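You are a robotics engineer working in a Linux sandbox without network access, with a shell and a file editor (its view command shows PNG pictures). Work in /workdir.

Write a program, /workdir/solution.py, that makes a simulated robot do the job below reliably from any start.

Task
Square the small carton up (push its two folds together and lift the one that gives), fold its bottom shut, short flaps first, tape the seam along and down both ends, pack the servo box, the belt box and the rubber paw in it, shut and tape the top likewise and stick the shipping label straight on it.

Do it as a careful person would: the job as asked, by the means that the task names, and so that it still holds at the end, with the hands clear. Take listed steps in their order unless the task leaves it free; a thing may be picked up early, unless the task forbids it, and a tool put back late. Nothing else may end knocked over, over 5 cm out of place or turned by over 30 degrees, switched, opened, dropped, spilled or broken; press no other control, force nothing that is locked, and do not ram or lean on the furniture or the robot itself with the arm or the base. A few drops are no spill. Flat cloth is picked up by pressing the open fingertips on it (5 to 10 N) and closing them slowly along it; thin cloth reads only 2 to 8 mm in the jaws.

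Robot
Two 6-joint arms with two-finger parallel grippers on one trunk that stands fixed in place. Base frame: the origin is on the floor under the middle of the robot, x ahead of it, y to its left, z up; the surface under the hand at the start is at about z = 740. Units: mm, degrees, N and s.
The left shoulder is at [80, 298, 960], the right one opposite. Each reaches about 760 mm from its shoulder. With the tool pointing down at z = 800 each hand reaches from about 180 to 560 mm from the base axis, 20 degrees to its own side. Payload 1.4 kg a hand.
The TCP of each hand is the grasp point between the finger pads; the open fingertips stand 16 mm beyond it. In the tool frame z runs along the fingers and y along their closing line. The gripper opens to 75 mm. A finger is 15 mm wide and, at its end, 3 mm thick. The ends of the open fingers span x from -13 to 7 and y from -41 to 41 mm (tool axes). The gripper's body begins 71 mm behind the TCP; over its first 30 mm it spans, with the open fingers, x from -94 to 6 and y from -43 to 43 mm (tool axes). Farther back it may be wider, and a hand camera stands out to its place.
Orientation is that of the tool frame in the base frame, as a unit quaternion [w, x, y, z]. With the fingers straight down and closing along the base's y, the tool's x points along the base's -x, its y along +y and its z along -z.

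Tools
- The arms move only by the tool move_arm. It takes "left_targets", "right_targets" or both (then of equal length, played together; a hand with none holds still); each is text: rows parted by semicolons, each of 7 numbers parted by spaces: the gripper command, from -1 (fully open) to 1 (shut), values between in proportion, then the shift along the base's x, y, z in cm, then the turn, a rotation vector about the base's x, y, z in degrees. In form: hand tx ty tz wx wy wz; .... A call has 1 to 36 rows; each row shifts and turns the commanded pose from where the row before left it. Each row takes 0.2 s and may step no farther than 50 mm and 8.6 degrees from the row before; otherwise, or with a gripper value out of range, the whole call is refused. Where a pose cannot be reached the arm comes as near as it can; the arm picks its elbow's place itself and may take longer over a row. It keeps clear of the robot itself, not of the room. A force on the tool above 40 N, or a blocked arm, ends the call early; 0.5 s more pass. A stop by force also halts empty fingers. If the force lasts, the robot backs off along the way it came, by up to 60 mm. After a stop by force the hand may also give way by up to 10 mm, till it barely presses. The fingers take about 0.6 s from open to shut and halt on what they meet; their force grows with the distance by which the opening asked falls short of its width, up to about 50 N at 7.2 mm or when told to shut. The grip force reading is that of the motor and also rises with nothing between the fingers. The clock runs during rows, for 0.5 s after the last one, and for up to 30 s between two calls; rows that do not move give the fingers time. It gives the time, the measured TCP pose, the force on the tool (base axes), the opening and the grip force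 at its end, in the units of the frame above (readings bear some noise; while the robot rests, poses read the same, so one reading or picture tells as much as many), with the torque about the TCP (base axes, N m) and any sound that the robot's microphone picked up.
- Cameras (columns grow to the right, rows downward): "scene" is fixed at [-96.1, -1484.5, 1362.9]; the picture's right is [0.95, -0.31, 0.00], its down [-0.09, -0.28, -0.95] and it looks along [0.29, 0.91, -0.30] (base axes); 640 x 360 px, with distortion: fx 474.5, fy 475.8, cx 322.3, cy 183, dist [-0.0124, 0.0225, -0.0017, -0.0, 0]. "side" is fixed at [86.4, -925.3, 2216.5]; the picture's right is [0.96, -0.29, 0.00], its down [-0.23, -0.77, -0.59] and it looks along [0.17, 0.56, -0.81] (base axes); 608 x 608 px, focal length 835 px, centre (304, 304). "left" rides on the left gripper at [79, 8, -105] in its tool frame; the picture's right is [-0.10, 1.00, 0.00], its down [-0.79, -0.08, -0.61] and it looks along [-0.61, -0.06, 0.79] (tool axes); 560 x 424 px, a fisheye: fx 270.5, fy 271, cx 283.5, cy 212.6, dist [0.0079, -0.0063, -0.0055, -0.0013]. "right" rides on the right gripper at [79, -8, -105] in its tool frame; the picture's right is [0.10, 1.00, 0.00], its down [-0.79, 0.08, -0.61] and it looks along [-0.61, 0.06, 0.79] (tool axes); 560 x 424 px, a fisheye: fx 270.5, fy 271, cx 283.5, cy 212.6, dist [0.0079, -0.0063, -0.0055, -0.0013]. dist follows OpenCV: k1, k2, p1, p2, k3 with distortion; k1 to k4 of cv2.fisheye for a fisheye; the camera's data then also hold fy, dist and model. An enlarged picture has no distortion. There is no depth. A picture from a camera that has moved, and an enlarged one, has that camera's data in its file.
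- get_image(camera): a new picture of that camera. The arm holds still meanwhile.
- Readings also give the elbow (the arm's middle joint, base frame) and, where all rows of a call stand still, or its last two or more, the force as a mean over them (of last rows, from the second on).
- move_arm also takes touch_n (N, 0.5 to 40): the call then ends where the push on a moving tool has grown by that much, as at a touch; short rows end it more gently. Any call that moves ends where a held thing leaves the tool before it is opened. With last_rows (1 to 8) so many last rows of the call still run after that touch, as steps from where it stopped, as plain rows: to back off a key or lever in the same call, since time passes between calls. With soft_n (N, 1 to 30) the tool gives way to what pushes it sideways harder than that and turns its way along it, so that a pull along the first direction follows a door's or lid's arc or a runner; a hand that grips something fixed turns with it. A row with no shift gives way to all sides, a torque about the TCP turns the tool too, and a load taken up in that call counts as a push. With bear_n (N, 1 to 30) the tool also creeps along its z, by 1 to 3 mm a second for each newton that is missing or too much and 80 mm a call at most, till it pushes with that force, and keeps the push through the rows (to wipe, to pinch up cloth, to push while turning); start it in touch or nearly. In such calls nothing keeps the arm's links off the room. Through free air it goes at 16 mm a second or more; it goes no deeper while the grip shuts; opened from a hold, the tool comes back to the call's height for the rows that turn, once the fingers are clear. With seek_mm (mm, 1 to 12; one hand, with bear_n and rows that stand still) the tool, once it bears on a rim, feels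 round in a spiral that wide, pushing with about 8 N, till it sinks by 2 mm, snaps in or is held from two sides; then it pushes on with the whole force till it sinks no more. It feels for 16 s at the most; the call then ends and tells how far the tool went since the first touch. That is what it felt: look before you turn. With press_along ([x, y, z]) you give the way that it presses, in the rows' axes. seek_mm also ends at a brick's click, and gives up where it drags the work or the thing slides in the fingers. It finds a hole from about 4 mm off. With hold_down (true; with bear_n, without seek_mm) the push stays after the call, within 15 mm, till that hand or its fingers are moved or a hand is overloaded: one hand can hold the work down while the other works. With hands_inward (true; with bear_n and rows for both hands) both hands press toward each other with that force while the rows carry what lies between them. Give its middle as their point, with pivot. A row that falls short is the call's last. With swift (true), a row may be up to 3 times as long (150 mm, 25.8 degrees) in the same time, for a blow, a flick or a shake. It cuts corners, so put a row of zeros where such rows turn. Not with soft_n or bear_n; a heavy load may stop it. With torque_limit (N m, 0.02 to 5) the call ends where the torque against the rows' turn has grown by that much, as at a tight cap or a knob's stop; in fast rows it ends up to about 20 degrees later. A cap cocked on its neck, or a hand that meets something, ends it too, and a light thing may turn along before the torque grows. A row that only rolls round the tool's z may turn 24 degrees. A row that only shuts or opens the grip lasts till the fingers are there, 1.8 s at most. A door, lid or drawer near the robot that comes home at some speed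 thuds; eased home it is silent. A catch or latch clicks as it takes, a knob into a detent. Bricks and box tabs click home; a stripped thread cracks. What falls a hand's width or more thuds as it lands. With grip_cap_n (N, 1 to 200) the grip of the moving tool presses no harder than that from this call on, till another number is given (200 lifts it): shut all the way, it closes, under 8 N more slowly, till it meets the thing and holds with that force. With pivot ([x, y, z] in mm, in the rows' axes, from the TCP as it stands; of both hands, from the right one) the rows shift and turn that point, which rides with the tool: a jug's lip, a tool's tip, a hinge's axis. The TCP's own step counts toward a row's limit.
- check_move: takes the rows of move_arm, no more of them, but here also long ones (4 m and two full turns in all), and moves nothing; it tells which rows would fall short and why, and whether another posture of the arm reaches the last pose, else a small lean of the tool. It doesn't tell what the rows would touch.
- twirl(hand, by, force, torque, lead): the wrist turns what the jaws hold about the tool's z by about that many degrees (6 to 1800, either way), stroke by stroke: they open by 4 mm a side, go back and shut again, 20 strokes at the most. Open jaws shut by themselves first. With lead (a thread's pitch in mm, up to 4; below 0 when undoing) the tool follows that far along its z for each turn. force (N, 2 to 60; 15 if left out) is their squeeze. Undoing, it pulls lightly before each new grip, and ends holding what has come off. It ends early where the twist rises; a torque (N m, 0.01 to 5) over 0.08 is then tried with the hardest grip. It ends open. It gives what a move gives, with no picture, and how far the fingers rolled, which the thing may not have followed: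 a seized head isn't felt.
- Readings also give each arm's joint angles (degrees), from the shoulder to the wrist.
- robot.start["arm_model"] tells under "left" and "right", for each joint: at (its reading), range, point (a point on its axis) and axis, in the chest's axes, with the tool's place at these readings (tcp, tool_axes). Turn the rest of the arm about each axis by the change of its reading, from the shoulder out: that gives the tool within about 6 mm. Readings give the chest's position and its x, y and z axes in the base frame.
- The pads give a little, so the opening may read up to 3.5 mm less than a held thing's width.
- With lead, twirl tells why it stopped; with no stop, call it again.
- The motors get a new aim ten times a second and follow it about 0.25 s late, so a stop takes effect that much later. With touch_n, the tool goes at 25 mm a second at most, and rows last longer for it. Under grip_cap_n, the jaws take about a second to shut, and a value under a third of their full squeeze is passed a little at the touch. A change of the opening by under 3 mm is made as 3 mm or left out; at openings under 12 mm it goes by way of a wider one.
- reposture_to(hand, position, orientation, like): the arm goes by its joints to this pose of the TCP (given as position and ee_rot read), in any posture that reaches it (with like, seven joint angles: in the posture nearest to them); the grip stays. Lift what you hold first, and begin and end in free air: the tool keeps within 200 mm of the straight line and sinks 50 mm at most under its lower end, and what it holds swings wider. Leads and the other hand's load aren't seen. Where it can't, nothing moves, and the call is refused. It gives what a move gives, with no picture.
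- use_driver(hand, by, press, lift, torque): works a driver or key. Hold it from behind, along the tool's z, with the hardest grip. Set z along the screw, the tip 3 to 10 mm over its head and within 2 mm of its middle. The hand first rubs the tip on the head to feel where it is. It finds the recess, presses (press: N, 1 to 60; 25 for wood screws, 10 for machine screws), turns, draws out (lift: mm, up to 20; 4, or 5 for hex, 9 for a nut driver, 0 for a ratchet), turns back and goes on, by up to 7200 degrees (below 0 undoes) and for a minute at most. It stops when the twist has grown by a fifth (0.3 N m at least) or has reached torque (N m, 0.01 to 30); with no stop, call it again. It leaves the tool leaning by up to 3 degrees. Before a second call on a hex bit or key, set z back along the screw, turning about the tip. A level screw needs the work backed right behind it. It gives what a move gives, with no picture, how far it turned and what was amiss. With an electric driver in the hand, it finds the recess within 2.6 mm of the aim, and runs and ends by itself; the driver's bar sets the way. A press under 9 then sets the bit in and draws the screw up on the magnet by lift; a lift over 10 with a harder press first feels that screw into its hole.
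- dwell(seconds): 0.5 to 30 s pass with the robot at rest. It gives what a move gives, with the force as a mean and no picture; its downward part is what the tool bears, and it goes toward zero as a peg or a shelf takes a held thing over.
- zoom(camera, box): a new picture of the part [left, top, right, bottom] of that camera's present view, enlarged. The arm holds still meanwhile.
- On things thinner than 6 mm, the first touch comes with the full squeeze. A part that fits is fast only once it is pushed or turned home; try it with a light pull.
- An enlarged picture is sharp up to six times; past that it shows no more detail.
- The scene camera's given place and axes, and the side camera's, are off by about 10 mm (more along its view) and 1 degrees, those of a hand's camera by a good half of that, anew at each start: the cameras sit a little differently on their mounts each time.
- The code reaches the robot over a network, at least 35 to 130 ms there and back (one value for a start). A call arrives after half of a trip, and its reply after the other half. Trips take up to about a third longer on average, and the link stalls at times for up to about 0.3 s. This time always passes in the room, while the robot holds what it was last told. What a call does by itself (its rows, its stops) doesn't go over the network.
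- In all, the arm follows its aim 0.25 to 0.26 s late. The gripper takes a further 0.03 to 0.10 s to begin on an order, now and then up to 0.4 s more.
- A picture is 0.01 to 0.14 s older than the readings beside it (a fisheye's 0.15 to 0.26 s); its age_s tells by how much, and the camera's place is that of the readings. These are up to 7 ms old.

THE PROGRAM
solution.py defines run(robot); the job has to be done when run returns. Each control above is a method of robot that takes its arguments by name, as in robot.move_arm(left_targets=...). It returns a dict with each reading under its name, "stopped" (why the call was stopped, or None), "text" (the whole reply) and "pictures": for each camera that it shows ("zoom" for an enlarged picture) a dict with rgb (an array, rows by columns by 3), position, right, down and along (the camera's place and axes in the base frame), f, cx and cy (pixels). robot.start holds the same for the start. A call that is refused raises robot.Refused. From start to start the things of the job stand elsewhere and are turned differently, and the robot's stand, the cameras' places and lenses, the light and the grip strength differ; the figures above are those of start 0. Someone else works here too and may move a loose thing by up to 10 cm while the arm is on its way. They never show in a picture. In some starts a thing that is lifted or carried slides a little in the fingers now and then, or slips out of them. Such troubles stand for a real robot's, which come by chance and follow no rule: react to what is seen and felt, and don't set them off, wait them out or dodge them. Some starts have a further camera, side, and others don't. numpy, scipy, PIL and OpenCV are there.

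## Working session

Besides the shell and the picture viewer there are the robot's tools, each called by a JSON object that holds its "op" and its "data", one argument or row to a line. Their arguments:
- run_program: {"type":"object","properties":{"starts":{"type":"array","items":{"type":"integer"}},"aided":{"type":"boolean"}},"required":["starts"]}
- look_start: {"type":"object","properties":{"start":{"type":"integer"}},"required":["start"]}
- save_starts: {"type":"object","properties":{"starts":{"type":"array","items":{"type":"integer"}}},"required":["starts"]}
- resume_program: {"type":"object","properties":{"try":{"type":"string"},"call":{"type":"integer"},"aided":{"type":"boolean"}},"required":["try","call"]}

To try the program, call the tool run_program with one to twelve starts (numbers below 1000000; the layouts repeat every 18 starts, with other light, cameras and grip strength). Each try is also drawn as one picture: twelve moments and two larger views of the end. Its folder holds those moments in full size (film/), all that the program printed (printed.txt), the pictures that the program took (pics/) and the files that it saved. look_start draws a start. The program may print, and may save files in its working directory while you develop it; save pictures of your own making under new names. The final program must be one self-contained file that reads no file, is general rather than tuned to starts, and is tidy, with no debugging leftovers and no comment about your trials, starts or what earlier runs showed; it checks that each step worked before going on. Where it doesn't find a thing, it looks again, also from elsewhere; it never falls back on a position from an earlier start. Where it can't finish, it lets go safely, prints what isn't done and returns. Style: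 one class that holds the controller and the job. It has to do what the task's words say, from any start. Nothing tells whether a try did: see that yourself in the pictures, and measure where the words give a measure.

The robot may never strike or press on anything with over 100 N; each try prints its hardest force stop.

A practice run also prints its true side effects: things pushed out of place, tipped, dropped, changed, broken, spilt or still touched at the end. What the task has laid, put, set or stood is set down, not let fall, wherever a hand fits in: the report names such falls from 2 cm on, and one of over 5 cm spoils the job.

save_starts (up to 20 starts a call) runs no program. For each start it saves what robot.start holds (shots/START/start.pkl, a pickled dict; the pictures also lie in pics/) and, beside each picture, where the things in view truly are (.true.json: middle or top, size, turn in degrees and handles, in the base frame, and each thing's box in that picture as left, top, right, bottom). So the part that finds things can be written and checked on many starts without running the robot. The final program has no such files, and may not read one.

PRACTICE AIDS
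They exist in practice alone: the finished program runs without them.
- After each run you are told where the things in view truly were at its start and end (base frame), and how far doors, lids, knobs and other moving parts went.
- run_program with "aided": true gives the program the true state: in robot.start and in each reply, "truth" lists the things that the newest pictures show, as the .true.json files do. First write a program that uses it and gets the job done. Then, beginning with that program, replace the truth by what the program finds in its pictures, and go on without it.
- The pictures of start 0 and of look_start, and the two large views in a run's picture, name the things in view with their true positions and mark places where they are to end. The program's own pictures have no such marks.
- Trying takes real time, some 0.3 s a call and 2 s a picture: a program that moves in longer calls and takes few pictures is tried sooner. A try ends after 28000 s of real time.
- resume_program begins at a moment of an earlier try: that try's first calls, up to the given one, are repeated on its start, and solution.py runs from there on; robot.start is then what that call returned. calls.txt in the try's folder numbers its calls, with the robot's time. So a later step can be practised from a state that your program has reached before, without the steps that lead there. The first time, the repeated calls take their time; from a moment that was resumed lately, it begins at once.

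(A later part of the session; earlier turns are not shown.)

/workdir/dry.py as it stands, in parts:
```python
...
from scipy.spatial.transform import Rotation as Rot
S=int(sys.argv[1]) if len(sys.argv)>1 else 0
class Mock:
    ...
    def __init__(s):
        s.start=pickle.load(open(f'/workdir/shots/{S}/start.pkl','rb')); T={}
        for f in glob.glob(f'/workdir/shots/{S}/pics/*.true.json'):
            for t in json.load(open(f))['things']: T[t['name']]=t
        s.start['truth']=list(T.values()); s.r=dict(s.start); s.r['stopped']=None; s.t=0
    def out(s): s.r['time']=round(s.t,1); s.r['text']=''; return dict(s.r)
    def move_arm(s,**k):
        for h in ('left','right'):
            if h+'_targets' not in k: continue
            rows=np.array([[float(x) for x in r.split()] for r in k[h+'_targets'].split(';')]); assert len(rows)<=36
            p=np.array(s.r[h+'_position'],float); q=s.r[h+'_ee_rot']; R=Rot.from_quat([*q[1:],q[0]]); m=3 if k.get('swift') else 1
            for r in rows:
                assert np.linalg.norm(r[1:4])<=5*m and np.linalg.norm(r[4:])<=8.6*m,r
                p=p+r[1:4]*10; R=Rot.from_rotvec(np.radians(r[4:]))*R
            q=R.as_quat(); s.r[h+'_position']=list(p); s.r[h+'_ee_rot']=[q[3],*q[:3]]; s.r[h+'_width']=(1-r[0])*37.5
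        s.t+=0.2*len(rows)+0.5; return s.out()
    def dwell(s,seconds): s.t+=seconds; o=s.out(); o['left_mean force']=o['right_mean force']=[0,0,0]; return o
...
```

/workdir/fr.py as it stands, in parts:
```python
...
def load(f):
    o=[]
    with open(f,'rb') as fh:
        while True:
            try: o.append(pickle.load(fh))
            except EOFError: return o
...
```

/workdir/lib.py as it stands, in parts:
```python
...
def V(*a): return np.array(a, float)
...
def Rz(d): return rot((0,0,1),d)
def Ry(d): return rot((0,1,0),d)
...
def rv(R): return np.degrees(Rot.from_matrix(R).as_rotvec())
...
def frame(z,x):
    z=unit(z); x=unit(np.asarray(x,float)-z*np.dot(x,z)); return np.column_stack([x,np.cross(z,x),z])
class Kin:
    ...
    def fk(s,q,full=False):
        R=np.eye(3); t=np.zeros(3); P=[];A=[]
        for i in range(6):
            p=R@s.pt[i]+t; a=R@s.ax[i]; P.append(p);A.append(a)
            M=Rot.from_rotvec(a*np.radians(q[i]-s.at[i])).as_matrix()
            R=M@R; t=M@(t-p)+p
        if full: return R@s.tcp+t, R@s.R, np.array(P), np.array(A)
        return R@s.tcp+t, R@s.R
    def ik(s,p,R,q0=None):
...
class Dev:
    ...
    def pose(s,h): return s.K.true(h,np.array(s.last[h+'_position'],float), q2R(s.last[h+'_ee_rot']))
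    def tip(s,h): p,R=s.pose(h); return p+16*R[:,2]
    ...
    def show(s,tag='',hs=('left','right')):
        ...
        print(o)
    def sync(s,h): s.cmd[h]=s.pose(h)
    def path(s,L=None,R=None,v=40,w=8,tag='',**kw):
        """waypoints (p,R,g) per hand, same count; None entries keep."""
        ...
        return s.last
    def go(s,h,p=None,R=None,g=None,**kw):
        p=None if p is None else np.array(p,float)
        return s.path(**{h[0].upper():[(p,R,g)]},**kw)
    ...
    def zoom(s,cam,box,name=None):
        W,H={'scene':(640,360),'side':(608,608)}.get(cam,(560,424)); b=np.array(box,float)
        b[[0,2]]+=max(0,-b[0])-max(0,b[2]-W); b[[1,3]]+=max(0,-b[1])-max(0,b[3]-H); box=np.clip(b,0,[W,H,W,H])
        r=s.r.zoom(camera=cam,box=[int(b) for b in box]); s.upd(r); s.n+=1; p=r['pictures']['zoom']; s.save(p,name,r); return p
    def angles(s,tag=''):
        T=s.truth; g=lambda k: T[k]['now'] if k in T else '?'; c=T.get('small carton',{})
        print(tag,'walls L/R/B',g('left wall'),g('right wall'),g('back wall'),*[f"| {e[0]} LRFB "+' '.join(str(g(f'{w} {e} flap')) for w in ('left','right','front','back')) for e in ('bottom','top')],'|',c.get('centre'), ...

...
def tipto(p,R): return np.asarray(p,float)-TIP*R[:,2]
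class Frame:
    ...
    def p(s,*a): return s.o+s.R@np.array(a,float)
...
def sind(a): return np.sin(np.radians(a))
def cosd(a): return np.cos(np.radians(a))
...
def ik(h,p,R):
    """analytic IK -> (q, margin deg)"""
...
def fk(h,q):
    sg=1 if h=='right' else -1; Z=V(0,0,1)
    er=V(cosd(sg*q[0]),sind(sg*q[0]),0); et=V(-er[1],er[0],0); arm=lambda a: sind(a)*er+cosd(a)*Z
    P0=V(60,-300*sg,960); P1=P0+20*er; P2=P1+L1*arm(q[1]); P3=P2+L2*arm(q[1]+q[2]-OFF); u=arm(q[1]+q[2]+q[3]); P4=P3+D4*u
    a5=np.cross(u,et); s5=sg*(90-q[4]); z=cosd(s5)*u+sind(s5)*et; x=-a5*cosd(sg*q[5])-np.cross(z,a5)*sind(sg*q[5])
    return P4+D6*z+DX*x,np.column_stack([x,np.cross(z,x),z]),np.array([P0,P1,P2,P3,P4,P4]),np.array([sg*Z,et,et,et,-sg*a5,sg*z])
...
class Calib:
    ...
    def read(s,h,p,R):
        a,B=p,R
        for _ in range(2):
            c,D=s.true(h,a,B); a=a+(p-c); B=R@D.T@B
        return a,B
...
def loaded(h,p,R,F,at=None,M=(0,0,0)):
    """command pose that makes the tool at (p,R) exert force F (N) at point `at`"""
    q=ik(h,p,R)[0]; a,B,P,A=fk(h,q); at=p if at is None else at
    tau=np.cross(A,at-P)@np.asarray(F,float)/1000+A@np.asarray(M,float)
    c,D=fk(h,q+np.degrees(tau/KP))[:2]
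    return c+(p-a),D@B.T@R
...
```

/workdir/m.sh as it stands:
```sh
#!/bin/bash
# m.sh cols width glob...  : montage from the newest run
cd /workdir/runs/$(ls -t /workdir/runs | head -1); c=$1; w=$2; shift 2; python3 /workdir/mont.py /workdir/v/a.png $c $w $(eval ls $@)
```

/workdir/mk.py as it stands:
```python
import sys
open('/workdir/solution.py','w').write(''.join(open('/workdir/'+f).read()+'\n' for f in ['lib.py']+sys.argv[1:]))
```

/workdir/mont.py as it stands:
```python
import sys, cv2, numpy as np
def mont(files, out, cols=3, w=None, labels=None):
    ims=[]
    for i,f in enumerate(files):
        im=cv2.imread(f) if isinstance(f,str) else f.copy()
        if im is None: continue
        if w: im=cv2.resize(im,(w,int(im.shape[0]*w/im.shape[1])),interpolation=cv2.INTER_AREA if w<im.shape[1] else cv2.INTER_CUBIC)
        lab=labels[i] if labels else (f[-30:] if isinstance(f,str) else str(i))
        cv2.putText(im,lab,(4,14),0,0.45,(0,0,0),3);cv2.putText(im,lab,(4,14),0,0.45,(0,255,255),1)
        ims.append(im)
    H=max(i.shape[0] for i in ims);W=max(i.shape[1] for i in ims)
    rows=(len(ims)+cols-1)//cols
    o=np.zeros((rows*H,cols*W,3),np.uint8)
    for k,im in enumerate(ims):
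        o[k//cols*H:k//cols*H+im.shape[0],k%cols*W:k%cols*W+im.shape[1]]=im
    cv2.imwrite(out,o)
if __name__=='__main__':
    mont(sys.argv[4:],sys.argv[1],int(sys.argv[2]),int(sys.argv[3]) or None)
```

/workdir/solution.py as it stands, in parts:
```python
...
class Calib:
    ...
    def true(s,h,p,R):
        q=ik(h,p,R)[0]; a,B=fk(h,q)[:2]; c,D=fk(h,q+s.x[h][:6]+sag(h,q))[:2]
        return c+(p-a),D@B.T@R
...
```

```bash
cd /workdir; python3 mont.py v/a.png 2 700 runs/021_start0/d.png runs/023_start0/g1.png runs/023_start0/g2.png runs/023_start0/a3.png; cat runs/021_start0/solution.py | tail -22; python3 - <<'E'
import json,glob
T={}
for f in glob.glob('shots/0/pics/*.true.json'):
    j=json.load(open(f))
    print(f,[k for k in j])
    for t in j['things']: T[t['name']]=t
for t in T.values(): print({k:v for k,v in t.items() if k!='box'})
E
```

```text
    def F(s): return s.C.R.T@np.array(s.d.last[s.h+'_wrist_force'])
    def servo(s,a,b,n,axes=(0,0,1),gain=0.8,say=False):
        for k in range(n):
            s.go(*(np.array(a,float)+(np.array(b,float)-a)*(k+1)/n),v=10); e=s.aim-s.at(); s.bias+=gain*e*np.array(axes)
            if say: print('     ',s.at(),s.bias)
def lowfinger(R): return V(0,-np.sign(R[2,1])*39,16)

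def run(robot):
    d=Dev(robot)
    t=d.truth['small carton']; C=Frame((t['centre'][0]-2,t['centre'][1],740),t['yaw'])
    def look(n,w=110):
        d.zoom('scene',[330-w,185-w*0.56,330+w,185+w*0.56],n); d.angles(n); print('    ',R.at(),R.F())
    r=frame(C.d(-sind(30),0,-cosd(30)),C.d(0,-1,0)); R=Tool(d,'right',C,r,lowfinger(r),-1)
    def P(th,dr=-12,dn=0): return R.wp(112+(150+dr)*cosd(th)+dn*sind(th),-40,(150+dr)*sind(th)+3-dn*cosd(th))
    def arc(a,b): d.path(R=[P(th) for th in np.linspace(a,b,int(abs(b-a)/5)+2)],v=15)
    def off(): p=R.at(); R.go(p[0]+10,p[1],max(p[2]+40,175),v=15)
    off(); look('a0'); d.wait(5); look('a1')
    for top in (125,140,155):
        th=d.truth['left wall']['now']-8
        d.path(R=[R.wp(112+150*cosd(th),-40,178),P(th)]); arc(th,top); look(f'b{top}'); arc(top,top-25); off(); look(f'c{top}')
    d.wait(20); look('d')

shots/0/pics/000_side.true.json ['time_s', 'things']
shots/0/pics/000_scene.true.json ['time_s', 'things']
shots/0/pics/000_right.true.json ['time_s', 'things']
shots/0/pics/000_left.true.json ['time_s', 'things']
{'name': 'small carton', 'centre': [419.0, -71.0, 742.0], 'size': [220.0, 96.0, 4.0], 'yaw': -84.0, 'tilt': 0, 'foot_top_z': [740.0, 743.0]}
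{'name': 'servo box', 'centre': [389.0, 236.0, 764.0], 'size': [62.0, 44.0, 32.0], 'yaw': 114.0, 'tilt': 0, 'foot_top_z': [748.0, 780.0]}
{'name': 'small carton inside', 'top': [377.0, -75.0, 818.0], 'size': [208.0, 138.0], 'yaw': -84.0}
{'name': 'belt box', 'centre': [294.0, 255.0, 761.0], 'size': [90.0, 40.0, 26.0], 'yaw': 109.0, 'tilt': 0, 'foot_top_z': [748.0, 774.0]}
{'name': 'rubber paw', 'centre': [350.0, 333.0, 764.0], 'size': [44.0, 44.0, 33.0], 'yaw': -69.0, 'tilt': 0, 'foot_top_z': [748.0, 781.0]}
{'name': 'shipping label', 'centre': [541.0, 209.0, 815.0], 'size': [76.0, 114.0, 0.0], 'yaw': -98.0, 'tilt': 0, 'foot_top_z': [814.0, 816.0]}
{'name': 'order board', 'centre': [335.0, 271.0, 744.0], 'size': [200.0, 160.0, 8.0], 'yaw': 111.0, 'tilt': 0, 'foot_top_z': [740.0, 748.0]}
{'name': 'small carton left bottom flap', 'centre': [334.0, -45.0, 748.0], 'handles': [[307.0, -71.0, 749.0]], 'moves': 'turns', 'axis': [0.1, -0.99, 0.03], 'pivot': [372.0, -41.0, 748.0], 'now': 0.0, 'shut_open': [90.0, 0.0]}
{'name': 'small carton front bottom flap', 'centre': [333.0, -80.0, 742.0], 'handles': [[300.0, -47.0, 742.0]], 'moves': 'turns', 'axis': [-0.1, 1.0, 0.0], 'pivot': [371.0, -76.0, 742.0], 'now': 0.0, 'shut_open': [90.0, 0.0]}
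{'name': 'small carton left wall', 'centre': [416.0, -36.0, 748.0], 'moves': 'turns', 'axis': [-1.0, -0.1, 0.0], 'pivot': [423.0, -111.0, 749.0], 'now': 2.0, 'shut_open': [90.0, 0.0]}
{'name': 'small carton back bottom flap', 'centre': [348.0, -229.0, 751.0], 'handles': [[322.0, -267.0, 751.0]], 'moves': 'turns', 'axis': [0.1, -1.0, 0.0], 'pivot': [386.0, -225.0, 751.0], 'now': 0.0, 'shut_open': [90.0, 0.0]}
{'name': 'label feeder', 'centre': [567.0, 205.0, 777.0], 'size': [120.0, 118.0, 75.0], 'yaw': -98.0, 'tilt': 0, 'foot_top_z': [740.0, 815.0]}
{'name': 'small carton right bottom flap', 'centre': [356.0, -264.0, 744.0], 'handles': [[324.0, -243.0, 744.0]], 'moves': 'turns', 'axis': [-0.1, 0.99, -0.03], 'pivot': [394.0, -260.0, 744.0], 'now': -0.0, 'shut_open': [90.0, 0.0]}
{'name': 'small carton back wall', 'centre': [434.0, -221.0, 751.0], 'moves': 'turns', 'axis': [-1.0, -0.1, 0.0], 'pivot': [445.0, -330.0, 749.0], 'now': 178.0, 'shut_open': [90.0, 0.0]}
{'name': 'small carton left top flap', 'centre': [498.0, -28.0, 748.0], 'handles': [[528.0, -25.0, 748.0]], 'moves': 'turns', 'axis': [-0.1, 0.99, -0.03], 'pivot': [460.0, -32.0, 748.0], 'now': 0.0, 'shut_open': [90.0, 0.0]}
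{'name': 'small carton front top flap', 'centre': [505.0, -63.0, 742.0], 'handles': [[535.0, -60.0, 742.0]], 'moves': 'turns', 'axis': [0.1, -1.0, 0.0], 'pivot': [467.0, -67.0, 742.0], 'now': 0.0, 'shut_open': [90.0, 0.0]}
```

View /workdir/v/a.png

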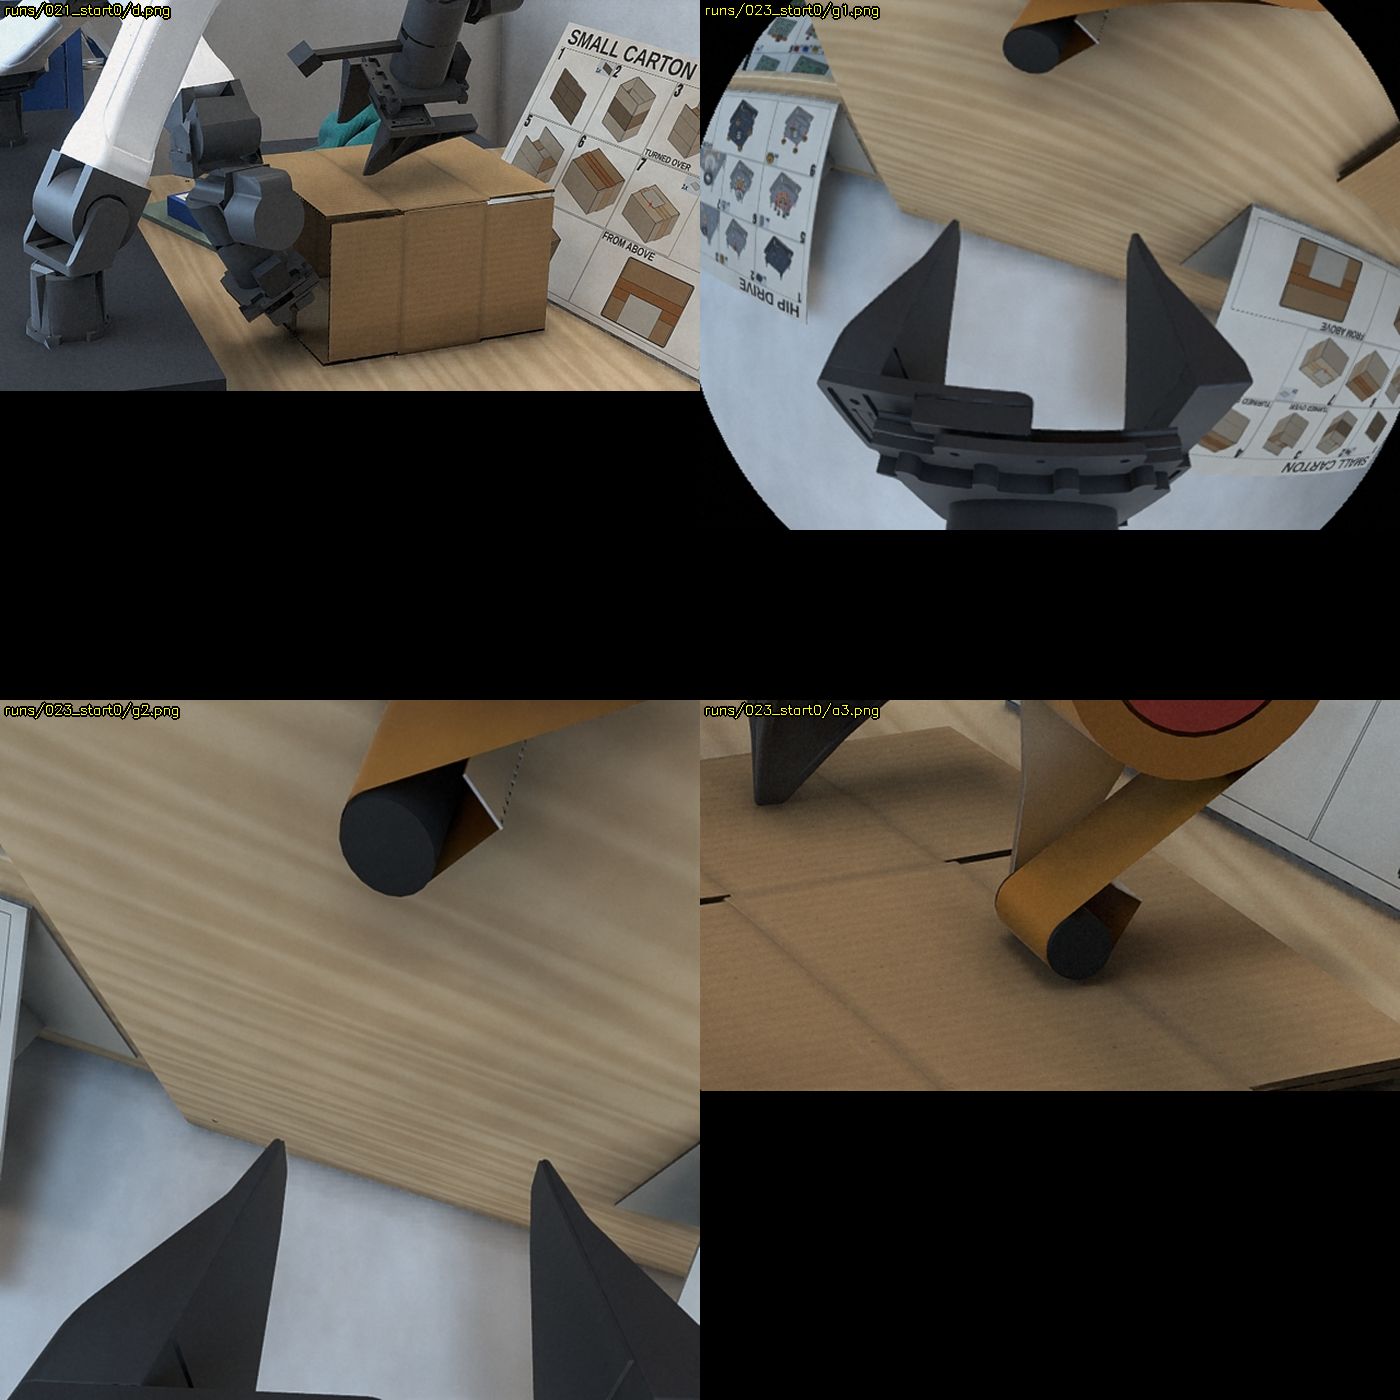

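```bash
cd /workdir; cat > geo.py <<'E'
"""offline geometry: spheres for arm/hand, boxes for things, ortho drawings"""
exec(open('/workdir/lib.py').read())
from scipy.spatial.distance import cdist
def hand_spheres(h,w):
    S=[]
    for z in np.linspace(14,-68,13):
        t=16-z; lo=np.interp(t,[0,16,87],[-4,-13,-94]); th=np.interp(t,[0,25,70,87],[3,7,20,20])
        for x in np.linspace(lo+th/2,7-th/2,max(2,int((7-lo)/9))):
            for sg in (1,-1): S.append((x,sg*(w/2+th/2),z,th/2))
    for x in np.linspace(-80,-8,6):
        for y in np.linspace(-30,30,4): S.append((x,y,-86,15))
    for z in (-110,-130): S.append((-44,0,z,32))
    cy=8 if h=='left' else -8
    for x in (0,20,40,60): S.append((x,cy*x/79,-112,9))
    S.append((84,cy,-112,17))
    return np.array(S,float)
def arm_spheres(h,p,R,w=75):
    q,m=ik(h,p,R); _,_,P,A=fk(h,q); S=hand_spheres(h,w); S=np.c_[p+S[:,:3]@R.T,S[:,3]]
    E=[]
    for a,b,r in ((P[1],P[2],38),(P[2],P[3],36),(P[3],P[4],40)):
        for t in np.linspace(0,1,max(2,int(np.linalg.norm(b-a)/25))): E.append([*(a+(b-a)*t),r])
    return np.vstack([S,E]),m,q
def gap(A,B): return (cdist(A[:,:3],B[:,:3])-A[:,3:]-B[:,3]).min()
def boxgap(S,c,R,size):
    d=np.abs((S[:,:3]-c)@R)-np.array(size)/2
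    return (np.linalg.norm(np.maximum(d,0),axis=1)+np.minimum(d.max(1),0)-S[:,3]).min()
def gun_spheres(p,Q):
    """p = place of G origin (table level), Q = G axes"""
    S=[(x,-15,29,15) for x in np.linspace(-145,-30,9)]+[(142,-50,z,12) for z in (12,29,46)]+[(131,-28,z,5) for z in (8,29,50)]
    S+=[(35+34*cosd(a),11+34*sind(a),z,20) for a in range(0,360,30) for z in (22,38)]
    S+=[(x,-15-(x+10)*0.2,4,14) for x in np.linspace(-10,125,8)]
    S=np.array(S,float); return np.c_[p+S[:,:3]@Q.T,S[:,3]]
def draw(frames,name='/workdir/v/g.png',k=0.42):
    """frames: list of (spheres list, boxes list)"""
    out=[]
    for sph,boxes in frames:
        col=[]
        for ax,(u0,v0),(W,H) in (((1,0),(520,720),(1100,760)),((1,2),(520,1330),(1100,620))):
            im=np.full((int(H*k),int(W*k),3),255,np.uint8); px=lambda P:(int((u0-P[ax[0]])*k),int((v0-P[ax[1]])*k))
            if ax[1]==2: cv2.line(im,px(V(0,600,740)),px(V(0,-600,740)),(0,0,0))
            for c,R,size in boxes:
                C=[c+R@(V(i,j,l)*size/2) for i in(-1,1) for j in(-1,1) for l in(-1,1)]
                for a in range(8):
                    for b in (1,2,4):
                        if not a&b: cv2.line(im,px(C[a]),px(C[a|b]),(30,110,170))
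            for S,c in zip(sph,((200,60,0),(0,0,200),(0,150,0))):
                for s in S: cv2.circle(im,px(s),max(1,int(s[3]*k)),c,1)
            col.append(im)
        out.append(np.vstack(col))
    n=min(4,len(out)); out+=[out[0]*0+255]*(-len(out)%n)
    cv2.imwrite(name,np.vstack([np.hstack(out[i:i+n]) for i in range(0,len(out),n)]))
E
cat > t.py <<'E'
exec(open('geo.py').read())
def TF(h,g,psi,s):
    sg=1 if h=='right' else -1
    z=V(0,sg*cosd(g),-sind(g)); x=s*V(0,sg*sind(g),cosd(g)); return Ry(-psi)@frame(z,x)
for X,Y,Z,W in ((420,-50,815,113),(420,-50,890,113),(420,-50,860,113)):
  print(X,Y,Z,W, 'psi',list(range(-60,91,15)))
  for g in (15,25,35):
    for s in (1,-1):
        o=[]
        for psi in range(-60,91,15):
            m=[];lo=[]
            for h,sg in(('right',1),('left',-1)):
                R=TF(h,g,psi,s); S,mm,q=arm_spheres(h,tipto(V(X,Y-sg*W,Z),R),R); m.append(mm); lo.append((S[:,2]-S[:,3]).min()-740)
            o.append('%3d/%3d'%(max(-99,round(min(m))),min(lo)))
        print('  ',g,'%2d'%s,*o)
E
python3 t.py
```

```text
420 -50 815 113 psi [-60, -45, -30, -15, 0, 15, 30, 45, 60, 75, 90]
   15  1  -9/ -4  -2/ -8  -4/ -7  -3/ -1   0/  8   4/ -1   8/ -7   9/ -8   7/ -4   1/  4 -11/ 17
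   15 -1 -27/ 27 -11/ 18   6/ 12  14/  9  11/  9  10/ 13   9/ 20   9/ 29   0/ 34 -16/ 24 -31/ 17
   25  1 -12/  5   1/  4   9/  8   8/ 16   9/ 27  10/ 16  13/  8  16/  4  13/  5  -3/  9 -18/ 17
   25 -1 -34/ 37 -11/ 36  10/ 34  23/ 34  23/ 35  23/ 38  22/ 42  22/ 42   2/ 37 -19/ 27 -39/ 17
   35  1 -18/ 14  -2/ 18  13/ 25  11/ 35  11/ 47  12/ 35  14/ 25  16/ 18  12/ 14  -8/ 14 -26/ 17
   35 -1 -83/ 37 -14/ 43   9/ 50  31/ 60  32/ 62  32/ 60  32/ 50  23/ 43   5/ 37 -22/ 30 -46/ 17
420 -50 890 113 psi [-60, -45, -30, -15, 0, 15, 30, 45, 60, 75, 90]
   15  1 -16/ 70  -6/ 66  -4/ 67  -3/ 73   0/ 83   4/ 73   8/ 67   9/ 66   7/ 70   5/ 79  -1/ 92
   15 -1 -34/102 -20/ 93  -5/ 87  10/ 84  11/ 84  10/ 88   9/ 95   9/104   9/109   0/ 99 -19/ 92
   25  1 -20/ 80  -7/ 79   6/ 83   8/ 91   9/102  10/ 91  13/ 83  16/ 79  16/ 80  10/ 84  -7/ 92
   25 -1 -41/112 -21/111  -2/109  16/109  23/110  23/113  22/117  22/117  21/112   0/102 -26/ 92
   35  1 -25/ 89 -11/ 93   5/100  11/110  11/122  12/110  14/100  16/ 93  20/ 89   7/ 89 -14/ 92
   35 -1 -96/112 -25/118  -3/125  17/135  32/137  32/135  32/125  27/118  17/112   0/105 -33/ 92
420 -50 860 113 psi [-60, -45, -30, -15, 0, 15, 30, 45, 60, 75, 90]
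   15  1 -13/ 40  -2/ 36  -4/ 37  -3/ 43   0/ 53   4/ 43   8/ 37   9/ 36   7/ 40   5/ 49  -5/ 62
   15 -1 -31/ 72 -16/ 63   0/ 57  14/ 54  11/ 54  10/ 58   9/ 65   9/ 74   9/ 79  -8/ 69 -25/ 62
   25  1 -16/ 50  -3/ 49   9/ 53   8/ 61   9/ 72  10/ 61  13/ 53  16/ 49  16/ 50   4/ 54 -12/ 62
   25 -1 -37/ 82 -16/ 81   3/ 79  22/ 79  23/ 80  23/ 83  22/ 87  22/ 87  14/ 82  -9/ 72 -33/ 62
   35  1 -22/ 59  -7/ 63   9/ 70  11/ 80  11/ 92  12/ 80  14/ 70  16/ 63  20/ 59   0/ 59 -19/ 62
   35 -1 -85/ 82 -20/ 88   2/ 95  23/105  32/107  32/105  32/ 95  25/ 88  16/ 82 -10/ 75 -40/ 62
```

```bash
cd /workdir; python3 - <<'E'
s=open('lib.py').read()
s=s.replace("    def go(s,h,p=None","""    def jpath(s,L=None,R=None,v=45,w=8,**kw):
        hs={h:x for h,x in (('left',L),('right',R)) if x is not None}; out={h:[] for h in hs}
        cur={h:(ik(h,*s.cmd[h])[0],s.g[h]) for h in hs}
        for i in range(len(next(iter(hs.values())))):
            tg={}
            for h in hs:
                wp=hs[h][i]
                if wp is None: tg[h]=cur[h]; continue
                q,m=ik(h,wp[0],wp[1]); assert m>-0.5,(h,wp[0],q,m)
                tg[h]=(q,cur[h][1] if len(wp)<3 or wp[2] is None else wp[2])
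            n=1
            while True:
                P={h:[fk(h,cur[h][0]+(tg[h][0]-cur[h][0])*k/n)[:2] for k in range(n+1)] for h in hs}
                if all(np.linalg.norm(a[0]-b[0])<v and np.linalg.norm(rv(a[1]@b[1].T))<w for h in hs for a,b in zip(P[h],P[h][1:])): break
                n+=1
            for h in hs: out[h]+=[(*x,tg[h][1]) for x in P[h][1:]]
            cur=tg
        return s.path(L=out.get('left'),R=out.get('right'),v=v,w=w,**kw)
    def go(s,h,p=None""")
open('lib.py','w').write(s)
s=open('dry.py').read()
s=s.replace("S=int(sys.argv[1]) if len(sys.argv)>1 else 0","""S=int(sys.argv[1]) if len(sys.argv)>1 and sys.argv[1].isdigit() else 0
FROM=[a for a in sys.argv if a.endswith('.pkl')]; TRACE=[]""")
s=s.replace("s.start['truth']=list(T.values());","""
        if FROM:
            o=pickle.load(open('/workdir/runs/'+FROM[0],'rb')); s.start.update(o['read']); T.update({t['name']:t for t in o['truth']})
        s.start['truth']=list(T.values());""")
s=s.replace("""R=Rot.from_rotvec(np.radians(r[4:]))*R
""","""R=Rot.from_rotvec(np.radians(r[4:]))*R; step[h].append((p,R.as_matrix(),(1-r[0])*37.5))
""")
s=s.replace("""    def move_arm(s,**k):
""","""    def move_arm(s,**k):
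        step={'left':[],'right':[]}
""")
s=s.replace("        s.t+=0.2*len(rows)+0.5;","""        for i in range(len(rows)):
            TRACE.append((len({t[0] for t in TRACE})-(i>0),{h:step[h][i] if step[h] else (np.array(s.r[h+'_position'],float),Rot.from_quat([*s.r[h+'_ee_rot'][1:],s.r[h+'_ee_rot'][0]]).as_matrix(),s.r[h+'_width']) for h in step}))
        s.t+=0.2*len(rows)+0.5;""")
s+="""pickle.dump(TRACE,open('/tmp/dry/trace.pk','wb'))
if '-g' in sys.argv:
    exec(open('/workdir/geo.py').read()); res={}
    for c,T in TRACE:
        A={h:arm_spheres(h,*T[h]) for h in T}; r=(gap(A['left'][0],A['right'][0]),*[(A[h][0][:,2]-A[h][0][:,3]).min()-740 for h in T],*[A[h][1] for h in T])
        res[c]=np.minimum(res.get(c,r),r)
    print('call: armgap lowL lowR marginL marginR'); print(' | '.join('%d: %d %d %d %d %d'%(c,*r) for c,r in res.items()))
"""
open('dry.py','w').write(s)
E
cat > e.py <<'E'
def TF(h,g,psi,s=-1):
    sg=1 if h=='right' else -1
    z=V(0,sg*cosd(g),-sind(g)); x=s*V(0,sg*sind(g),cosd(g)); return Ry(-psi)@frame(z,x)
def run(robot):
    d=Dev(robot)
    t=d.truth['small carton']; C=Frame((t['centre'][0]-2,t['centre'][1],740),t['yaw'])
    def look(n,w=120):
        d.zoom('scene',[330-w,175-w*0.56,330+w,175+w*0.56],n); d.angles(n); d.show()
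    l=d.pose('left')[1]; r=d.pose('right')[1]
    d.path(L=[(tipto(C.p(10,-112,15),l),l),(tipto(C.p(10,-150,40),l),l),(tipto(C.p(-30,-170,210),l),l)],R=[(C.p(60,-45,230),r),(C.p(150,-45,230),r),(C.p(200,-45,230),r)],v=25)
    def both(c,yaw,psi,gap=0,F=0):
        W={}
        for h,sg in (('left',-1),('right',1)):
            R=Rz(yaw)@TF(h,25,psi); n=Rz(yaw)@V(0,sg,0); P=np.array(c)-n*(112+gap)
            W[h]=(*loaded(h,tipto(P,R),R,n*F,P),-0.4)
        return W
    def seq(*Ws,j=False,**kw): (d.jpath if j else d.path)(L=[W['left'] for W in Ws],R=[W['right'] for W in Ws],**kw)
    c=C.p(0,0,80); yaw=t['yaw']+90
    seq(both(c+V(0,0,150),yaw,40,40),j=True); seq(both(c,yaw,55,20)); look('a0')
    seq(both(c,yaw,55,0,5),v=6); look('a1')
    seq(both(c+V(-10,0,40),yaw,50,0,5),v=10); look('a2')
    e=V(400,-50,895)
    seq(*[both(e,0,psi,0,5) for psi in (35,25,15)],v=10,w=4); look('a3')
    seq(*[both(e,0,psi,0,5) for psi in (5,-5,-15)],both(e-V(0,0,15),0,-28,0,5),v=10,w=4); look('a4')
    seq(both(V(400,-50,855),0,-28,0,5),v=5); look('a5')
    seq(both(V(400,-50,858),0,-28,25,0),v=8); seq(both(V(400,-50,900),0,0,70,0)); look('a6')
E
python3 mk.py e.py; python3 dry.py 0 021_start0/d.pkl -g
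```

```text
DRY FAIL AssertionError(('right', array([ 442.2, -234.2,  975.2]), array([ -12.6,   16.5,  105.6,   60.4,   18.9, -135.5]), np.float64(-17.51599198616222)))
   352 seq(both(c+V(0,0,150),yaw,40,40),j=True); seq(both(c,yaw,55,20)); look('a0')
   350 def seq(*Ws,j=False,**kw): (d.jpath if j else d.path)(L=[W['left'] for W in Ws],R=[W['right'] for W in Ws],**kw)
   121 q,m=ik(h,wp[0],wp[1]); assert m>-0.5,(h,wp[0],q,m)
call: armgap lowL lowR marginL marginR
0: 50 5 177 17 3
```

```bash
cd /workdir; sed -i "s/seq(both(c+V(0,0,150),yaw,40,40),j=True); seq(both(c,yaw,55,20))/seq(both(c+V(-20,0,130),yaw,10,40),j=True); seq(both(c+V(0,0,50),yaw,35,30),both(c,yaw,52,20))/; s/yaw,55,0,5/yaw,52,0,5/" e.py; python3 mk.py e.py; python3 dry.py 0 021_start0/d.pkl -g
```

```text
DRY FAIL AssertionError(('right', array([ 425.3, -234. ,  956.7]), array([ -10.6,   28.8,   88.3,   85.6,   26.8, -126.1]), np.float64(-8.07809775638448)))
   352 seq(both(c+V(-20,0,130),yaw,10,40),j=True); seq(both(c+V(0,0,50),yaw,35,30),both(c,yaw,52,20)); look('a0')
   350 def seq(*Ws,j=False,**kw): (d.jpath if j else d.path)(L=[W['left'] for W in Ws],R=[W['right'] for W in Ws],**kw)
   121 q,m=ik(h,wp[0],wp[1]); assert m>-0.5,(h,wp[0],q,m)
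call: armgap lowL lowR marginL marginR
0: 50 5 177 17 3
```

```bash
cd /workdir; sed -i "s/def both(c,yaw,psi,gap=0,F=0)/def both(c,yaw,psi,gap=0,F=0,g=35)/; s/TF(h,25,psi)/TF(h,g,psi)/; s/yaw,10,40),j=True/yaw,15,40,g=55),j=True/; s/yaw,35,30)/yaw,35,30,g=40)/; s/0,0,70,0))/0,10,70,0,50))/" e.py; python3 mk.py e.py; python3 dry.py 0 021_start0/d.pkl -g
```

```text
dry ok, t=23
call: armgap lowL lowR marginL marginR
0: 50 5 177 17 3 | 1: 142 182 182 20 5 | 2: 258 62 58 15 10 | 3: 182 64 58 14 11 | 4: 183 83 70 17 16 | 5: 183 122 109 24 18 | 6: 184 125 122 22 5 | 7: 184 100 97 22 6 | 8: 198 101 97 22 4 | 9: 280 117 113 29 11
```

{"op": "resume_program", "data": {
  "try": "021_start0",
  "call": 24,
  "aided": true
}}

```text
start 0: the program ran to its end; ended at 63 s after 17 calls; force stops 0; side effects: none; picture: runs/024_start0/film.png
truly, at the start (base frame, mm): small carton middle [419.0, -71.0, 742.0], turned -84.0 degrees; servo box middle [389.0, 236.0, 764.0], turned 114.0 degrees; small carton inside top [377.0, -75.0, 818.0], turned -84.0 degrees; belt box middle [294.0, 255.0, 761.0], turned 109.0 degrees; rubber paw middle [350.0, 333.0, 764.0], turned -69.0 degrees; shipping label middle [541.0, 209.0, 815.0], turned -98.0 degrees; order board middle [335.0, 271.0, 744.0], turned 111.0 degrees; small carton left bottom flap middle [334.0, -45.0, 748.0], turned to 0.0 degrees (shut 90.0, open 0.0); small carton front bottom flap middle [333.0, -80.0, 742.0], turned to 0.0 degrees (shut 90.0, open 0.0); small carton left wall middle [416.0, -36.0, 748.0], turned to 2.0 degrees (shut 90.0, open 0.0); small carton back bottom flap middle [348.0, -229.0, 751.0], turned to 0.0 degrees (shut 90.0, open 0.0); label feeder middle [567.0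, 205.0, 777.0], turned -98.0 degrees; small carton right bottom flap middle [356.0, -264.0, 744.0], turned to -0.0 degrees (shut 90.0, open 0.0); small carton back wall middle [434.0, -221.0, 751.0], turned to 178.0 degrees (shut 90.0, open 0.0); small carton left top flap middle [498.0, -28.0, 748.0], turned to 0.0 degrees (shut 90.0, open 0.0); small carton front top flap middle [505.0, -63.0, 742.0], turned to 0.0 degrees (shut 90.0, open 0.0)
truly, at the end (base frame, mm): small carton middle [433.0, -55.0, 742.0], turned -84.0 degrees; servo box middle [389.0, 236.0, 764.0], turned 114.0 degrees; small carton inside top [391.0, -59.0, 818.0], turned -84.0 degrees; belt box middle [294.0, 255.0, 761.0], turned 109.0 degrees; rubber paw middle [350.0, 333.0, 764.0], turned -69.0 degrees; shipping label middle [541.0, 209.0, 815.0], turned -98.0 degrees; small carton back bottom flap middle [361.0, -204.0, 794.0], turned to 1.0 degrees (shut 90.0, open 0.0); small carton back wall middle [447.0, -196.0, 795.0], turned to 160.9 degrees (shut 90.0, open 0.0); small carton right bottom flap middle [369.0, -244.0, 766.0], turned to 0.2 degrees (shut 90.0, open 0.0); small carton right wall middle [451.0, -236.0, 766.0], turned to 19.1 degrees (shut 90.0, open 0.0); small carton back top flap middle [533.0, -187.0, 795.0], turned to 0.0 degrees (shut 90.0, open 0.0); order board middle [335.0, 271.0, 744.0], turned 111.0 degrees; small carton right top flap middle [533.0, -227.0, 766.0], turned to -0.0 degrees (shut 90.0, open 0.0); small carton left wall middle [429.0, -15.0, 770.0], turned to 19.1 degrees (shut 90.0, open 0.0); small carton left bottom flap middle [347.0, -24.0, 770.0], turned to 0.4 degrees (shut 90.0, open 0.0); label feeder middle [567.0, 205.0,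 777.0], turned -98.0 degrees
truly, parts that move: small carton left bottom flap turns from 90 (shut) to 0 (open) degrees: 0 at the start, 0 to 0.4 on the way, 0.4 at the end; small carton front bottom flap turns from 90 (shut) to 0 (open) degrees: 0 at the start, -2.5 to 0 on the way, -0 at the end; small carton left wall turns from 90 (shut) to 0 (open) degrees: 2 at the start, 2 to 85.7 on the way, 19.1 at the end; small carton back bottom flap turns from 90 (shut) to 0 (open) degrees: 0 at the start, -1.1 to 1.3 on the way, 1 at the end; small carton right bottom flap turns from 90 (shut) to 0 (open) degrees: -0 at the start, -0 to 4.7 on the way, 0.2 at the end; small carton back wall turns from 90 (shut) to 0 (open) degrees: 178 at the start, 94.3 to 178 on the way, 160.9 at the end; small carton left top flap turns from 90 (shut) to 0 (open) degrees: 0 at the start, 0 to 0 on the way, 0 at the end; small carton front top flap turns from 90 (shut) to 0 (open) degrees: 0 at the start, 0 to 0.7 on the way, 0.7 at the end
a0 walls L/R/B 19.3 19.3 160.7 | b LRFB 0.4 0.2 -0.0 1.0 | t LRFB 0.0 -0.0 0.7 0.0 | [433.0, -55.0, 742.0] -84.0 0 call 4
 t=45.4 | l p[403.7  85.3 801.1] e[ -7.4  10.4 -24.6] er[ 3.1  1.6 -0.6] F[0.6 0.4 2.9] w52.5 | r p[ 439.2 -214.7  826.6] e[ 2.8 -0.5  1. ] er[-1.3 -0.2  0. ] F[ 0.9 -0.2  0.1] w52.9
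a1 walls L/R/B 19.1 19.1 160.9 | b LRFB 0.4 0.2 -0.0 1.0 | t LRFB 0.0 -0.0 0.7 0.0 | [433.0, -55.0, 742.0] -84.0 0 call 6
 t=47.7 | l p[397.3  48.  810.7] e[-11.   11.9 -27.8] er[ 4.1  1.4 -0.5] F[-0.2  0.   1.1] w52.5 | r p[ 426.1 -178.9  828.9] e[ 1.6 -0.9 -0.1] er[-1.1 -0.  -0.1] F[ 1.  -1.2  1.1] w52.9
a2 walls L/R/B 19.1 19.1 160.9 | b LRFB 0.4 0.2 -0.0 1.0 | t LRFB 0.0 -0.0 0.7 0.0 | [433.0, -55.0, 742.0] -84.0 0 call 8
 t=49.5 | l p[389.8  48.  849.5] e[ -8.5  11.2 -29.6] er[ 3.9  1.4 -0.5] F[ 1.9 -0.5 -2.2] w52.5 | r p[ 414.5 -178.4  865. ] e[-0.7  0.1 -4.5] er[-0.8  0.3  0. ] F[ 1.6 -0.1 -1.9] w52.9
a3 walls L/R/B 19.1 19.1 160.9 | b LRFB 0.4 0.2 -0.0 1.0 | t LRFB 0.0 -0.0 0.7 0.0 | [433.0, -55.0, 742.0] -84.0 0 call 10
 t=52.9 | l p[382.2  71.  886.5] e[-11.9  11.7 -27.8] er[ 3.2  0.7 -3.1] F[-4.  -0.7 -0.1] w52.5 | r p[ 390.8 -160.   908.9] e[-2.5  0.2 -2.1] er[-0.7  0.3  0.7] F[-1.4  0.4  0. ] w52.9
a4 walls L/R/B 19.1 19.1 160.9 | b LRFB 0.4 0.2 -0.0 1.0 | t LRFB 0.0 -0.0 0.7 0.0 | [433.0, -55.0, 742.0] -84.0 0 call 12
 t=56.7 | l p[391.4  70.9 868. ] e[-12.1  10.7 -27.7] er[ 0.4  0.9 -4.8] F[4.  0.8 0.4] w52.5 | r p[ 402.1 -158.7  892.6] e[-2.8  1.2 -1.9] er[-0.4 -0.1  1. ] F[-3.4  1.5  0.3] w52.9
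a5 walls L/R/B 19.1 19.1 160.9 | b LRFB 0.4 0.2 -0.0 1.0 | t LRFB 0.0 -0.0 0.7 0.0 | [433.0, -55.0, 742.0] -84.0 0 call 14
 t=58.6 | l p[393.1  71.6 846.4] e[-10.7  11.5 -24.5] er[ 0.5  0.8 -4.7] F[-0.7 -1.3  0.2] w52.5 | r p[ 404.4 -159.1  871.3] e[-0.5  0.8  1.8] er[-0.2 -0.5  1. ] F[ 0.5 -0.1  0.7] w52.9
a6 walls L/R/B 19.1 19.1 160.9 | b LRFB 0.4 0.2 -0.0 1.0 | t LRFB 0.0 -0.0 0.7 0.0 | [433.0, -55.0, 742.0] -84.0 0 call 17
 t=62.7 | l p[388.1 152.6 881.7] e[ -9.8  10.3 -30.3] er[ 1.8  3.1 -2.4] F[ 3.2 -0.1  0.8] w52.5 | r p[ 398.  -239.7  909.7] e[ 0.1  2.6 -2.4] er[0.4 1.2 0.5] F[4.  0.2 0.4] w52.9
```

```bash
cd /workdir; python3 - <<'E'
s=open('e.py').read()
s=s.replace("d.path(L=[(tipto(C.p(10,-112,15),l),l),(tipto(C.p(10,-150,40),l),l),(tipto(C.p(-30,-170,210),l),l)]","d.path(L=[(tipto(C.p(10,-112,45),l),l),(tipto(C.p(10,-150,70),l),l),(tipto(C.p(-30,-170,235),l),l)]")
s=s.replace("v=25)\n","v=25); d.sync('left'); d.sync('right')\n",1)
s=s.replace("d.angles(n); d.show()","d.angles(n); d.brief()")
open('e.py','w').write(s)
s=open('lib.py').read()
s=s.replace("    def sync(s,h)","""    def brief(s,hs=('left','right')):
        print('    ',*[f"{h[0]} tip{np.round(s.tip(h)).astype(int)} e{np.round(s.pose(h)[0]-s.cmd[h][0]).astype(int)} F{np.round(s.last[h+'_wrist_force']).astype(int)}" for h in hs])
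    def sync(s,h)""")
open('lib.py','w').write(s)
E
python3 mk.py e.py; python3 dry.py 0 021_start0/d.pkl
```

```text
dry ok, t=23
```

{"op": "resume_program", "data": {
  "try": "021_start0",
  "call": 50,
  "aided": true
}}

```text
start 0: the program ran to its end; ended at 122 s after 17 calls; force stops 0; side effects: none; picture: runs/025_start0/film.png
truly, at the start (base frame, mm): small carton middle [419.0, -71.0, 742.0], turned -84.0 degrees; servo box middle [389.0, 236.0, 764.0], turned 114.0 degrees; small carton inside top [377.0, -75.0, 818.0], turned -84.0 degrees; belt box middle [294.0, 255.0, 761.0], turned 109.0 degrees; rubber paw middle [350.0, 333.0, 764.0], turned -69.0 degrees; shipping label middle [541.0, 209.0, 815.0], turned -98.0 degrees; order board middle [335.0, 271.0, 744.0], turned 111.0 degrees; small carton left bottom flap middle [334.0, -45.0, 748.0], turned to 0.0 degrees (shut 90.0, open 0.0); small carton front bottom flap middle [333.0, -80.0, 742.0], turned to 0.0 degrees (shut 90.0, open 0.0); small carton left wall middle [416.0, -36.0, 748.0], turned to 2.0 degrees (shut 90.0, open 0.0); small carton back bottom flap middle [348.0, -229.0, 751.0], turned to 0.0 degrees (shut 90.0, open 0.0); label feeder middle [567.0, 205.0, 777.0], turned -98.0 degrees; small carton right bottom flap middle [356.0, -264.0, 744.0], turned to -0.0 degrees (shut 90.0, open 0.0); small carton back wall middle [434.0, -221.0, 751.0], turned to 178.0 degrees (shut 90.0, open 0.0); small carton left top flap middle [498.0, -28.0, 748.0], turned to 0.0 degrees (shut 90.0, open 0.0); small carton front top flap middle [505.0, -63.0, 742.0], turned to 0.0 degrees (shut 90.0, open 0.0)
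truly, at the end (base frame, mm): small carton middle [420.0, -47.0, 742.0], turned -90.0 degrees; servo box middle [389.0, 236.0, 764.0], turned 114.0 degrees; small carton inside top [378.0, -47.0, 818.0], turned -90.0 degrees; belt box middle [294.0, 255.0, 761.0], turned 109.0 degrees; rubber paw middle [350.0, 333.0, 764.0], turned -69.0 degrees; shipping label middle [541.0, 209.0, 815.0], turned -98.0 degrees; small carton right wall middle [419.0, -161.0, 819.0], turned to 88.7 degrees (shut 90.0, open 0.0); small carton left wall middle [420.0, 63.0, 819.0], turned to 88.7 degrees (shut 90.0, open 0.0); small carton left bottom flap middle [338.0, 63.0, 819.0], turned to 0.3 degrees (shut 90.0, open 0.0); small carton right bottom flap middle [337.0, -160.0, 818.0], turned to 1.4 degrees (shut 90.0, open 0.0); small carton right top flap middle [502.0, -161.0, 818.0], turned to -0.0 degrees (shut 90.0, open 0.0); small carton left top flap middle [503.0, 62.0, 819.0], turned to 0.0 degrees (shut 90.0, open 0.0); small carton back wall middle [420.0, -51.0, 895.0], turned to 91.3 degrees (shut 90.0, open 0.0); small carton back bottom flap middle [333.0, -50.0, 896.0], turned to -0.6 degrees (shut 90.0, open 0.0); small carton back top flap middle [506.0, -51.0, 895.0], turned to 0.1 degrees (shut 90.0, open 0.0); label feeder middle [567.0, 205.0, 777.0], turned -98.0 degrees
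truly, parts that move: small carton left bottom flap turns from 90 (shut) to 0 (open) degrees: 0 at the start, 0 to 0.4 on the way, 0.3 at the end; small carton front bottom flap turns from 90 (shut) to 0 (open) degrees: 0 at the start, -5.3 to 0.7 on the way, 0 at the end; small carton left wall turns from 90 (shut) to 0 (open) degrees: 2 at the start, 2 to 135.1 on the way, 88.7 at the end; small carton back bottom flap turns from 90 (shut) to 0 (open) degrees: 0 at the start, -5.2 to 1.4 on the way, -0.6 at the end; small carton right bottom flap turns from 90 (shut) to 0 (open) degrees: -0 at the start, -0 to 1.4 on the way, 1.4 at the end; small carton back wall turns from 90 (shut) to 0 (open) degrees: 178 at the start, 45 to 178 on the way, 91.3 at the end; small carton left top flap turns from 90 (shut) to 0 (open) degrees: 0 at the start, 0 to 0 on the way, 0 at the end; small carton front top flap turns from 90 (shut) to 0 (open) degrees: 0 at the start, 0 to 0.7 on the way, 0.6 at the end
a0 walls L/R/B 87.7 87.7 92.3 | b LRFB 0.3 1.3 -0.0 -0.6 | t LRFB 0.0 -0.0 ? 0.1 | [434.0, -67.0, 742.0] -85.0 0 call 4
     l tip[423  60 830] e[ 2 -3 10] F[1 0 2] r tip[ 448 -202  821] e[ 4 -3  1] F[1 0 0]
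a1 walls L/R/B 87.8 87.8 92.2 | b LRFB 0.3 1.4 -0.0 -0.6 | t LRFB 0.0 -0.0 ? 0.1 | [438.0, -69.0, 742.0] -83.0 0 call 6
     l tip[421  44 826] e[ 4 20 -6] F[-1  6  1] r tip[ 446 -185  822] e[ 15 -22  -1] F[ 1 -7  2]
a2 walls L/R/B 88.5 88.5 91.5 | b LRFB 0.3 1.4 -0.0 -0.6 | t LRFB 0.0 -0.0 ? 0.1 | [436.0, -68.0, 742.0] -84.0 0 call 8
     l tip[415  45 863] e[  8  19 -10] F[ 2  5 -2] r tip[ 434 -185  854] e[ 12 -21  -9] F[ 3 -6 -3]
a3 walls L/R/B 88.3 88.3 91.7 | b LRFB 0.3 1.4 0.0 -0.6 | t LRFB 0.0 -0.0 ? 0.1 | [421.0, -49.0, 742.0] -90.0 0 call 10
     l tip[399  61 900] e[ 3 14 -5] F[-3  4 -1] r tip[ 402 -167  892] e[  6 -20 -10] F[-1 -4  0]
a4 walls L/R/B 94.8 94.8 85.3 | b LRFB 0.3 1.4 0.0 -0.6 | t LRFB 0.0 -0.0 ? 0.1 | [420.0, -47.0, 742.0] -90.0 0 call 12
     l tip[401  41 910] e[ 2 -5 21] F[-4  0  4] r tip[ 404 -143  907] e[ 3  3 20] F[-4  1  5]
a5 walls L/R/B 95.4 95.4 84.6 | b LRFB 0.3 1.4 0.0 -0.6 | t LRFB 0.0 -0.0 ? 0.1 | [420.0, -47.0, 742.0] -90.0 0 call 14
     l tip[402  42 908] e[ 2 -4 43] F[-2  4  9] r tip[ 405 -140  905] e[ 4  5 42] F[-1 -3 12]
a6 walls L/R/B 88.9 88.9 91.1 | b LRFB 0.3 1.4 0.0 -0.6 | t LRFB 0.0 -0.0 ? 0.1 | [420.0, -47.0, 742.0] -90.0 0 call 17
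     l tip[400 129 904] e[ 1 -3  4] F[ 4 -1  1] r tip[ 403 -231  897] e[ 3  1 -3] F[ 5 -1  1]
```

```bash
cd /workdir; ./m.sh 2 640 'a[0-3].png'
```

```text
(no output)
```

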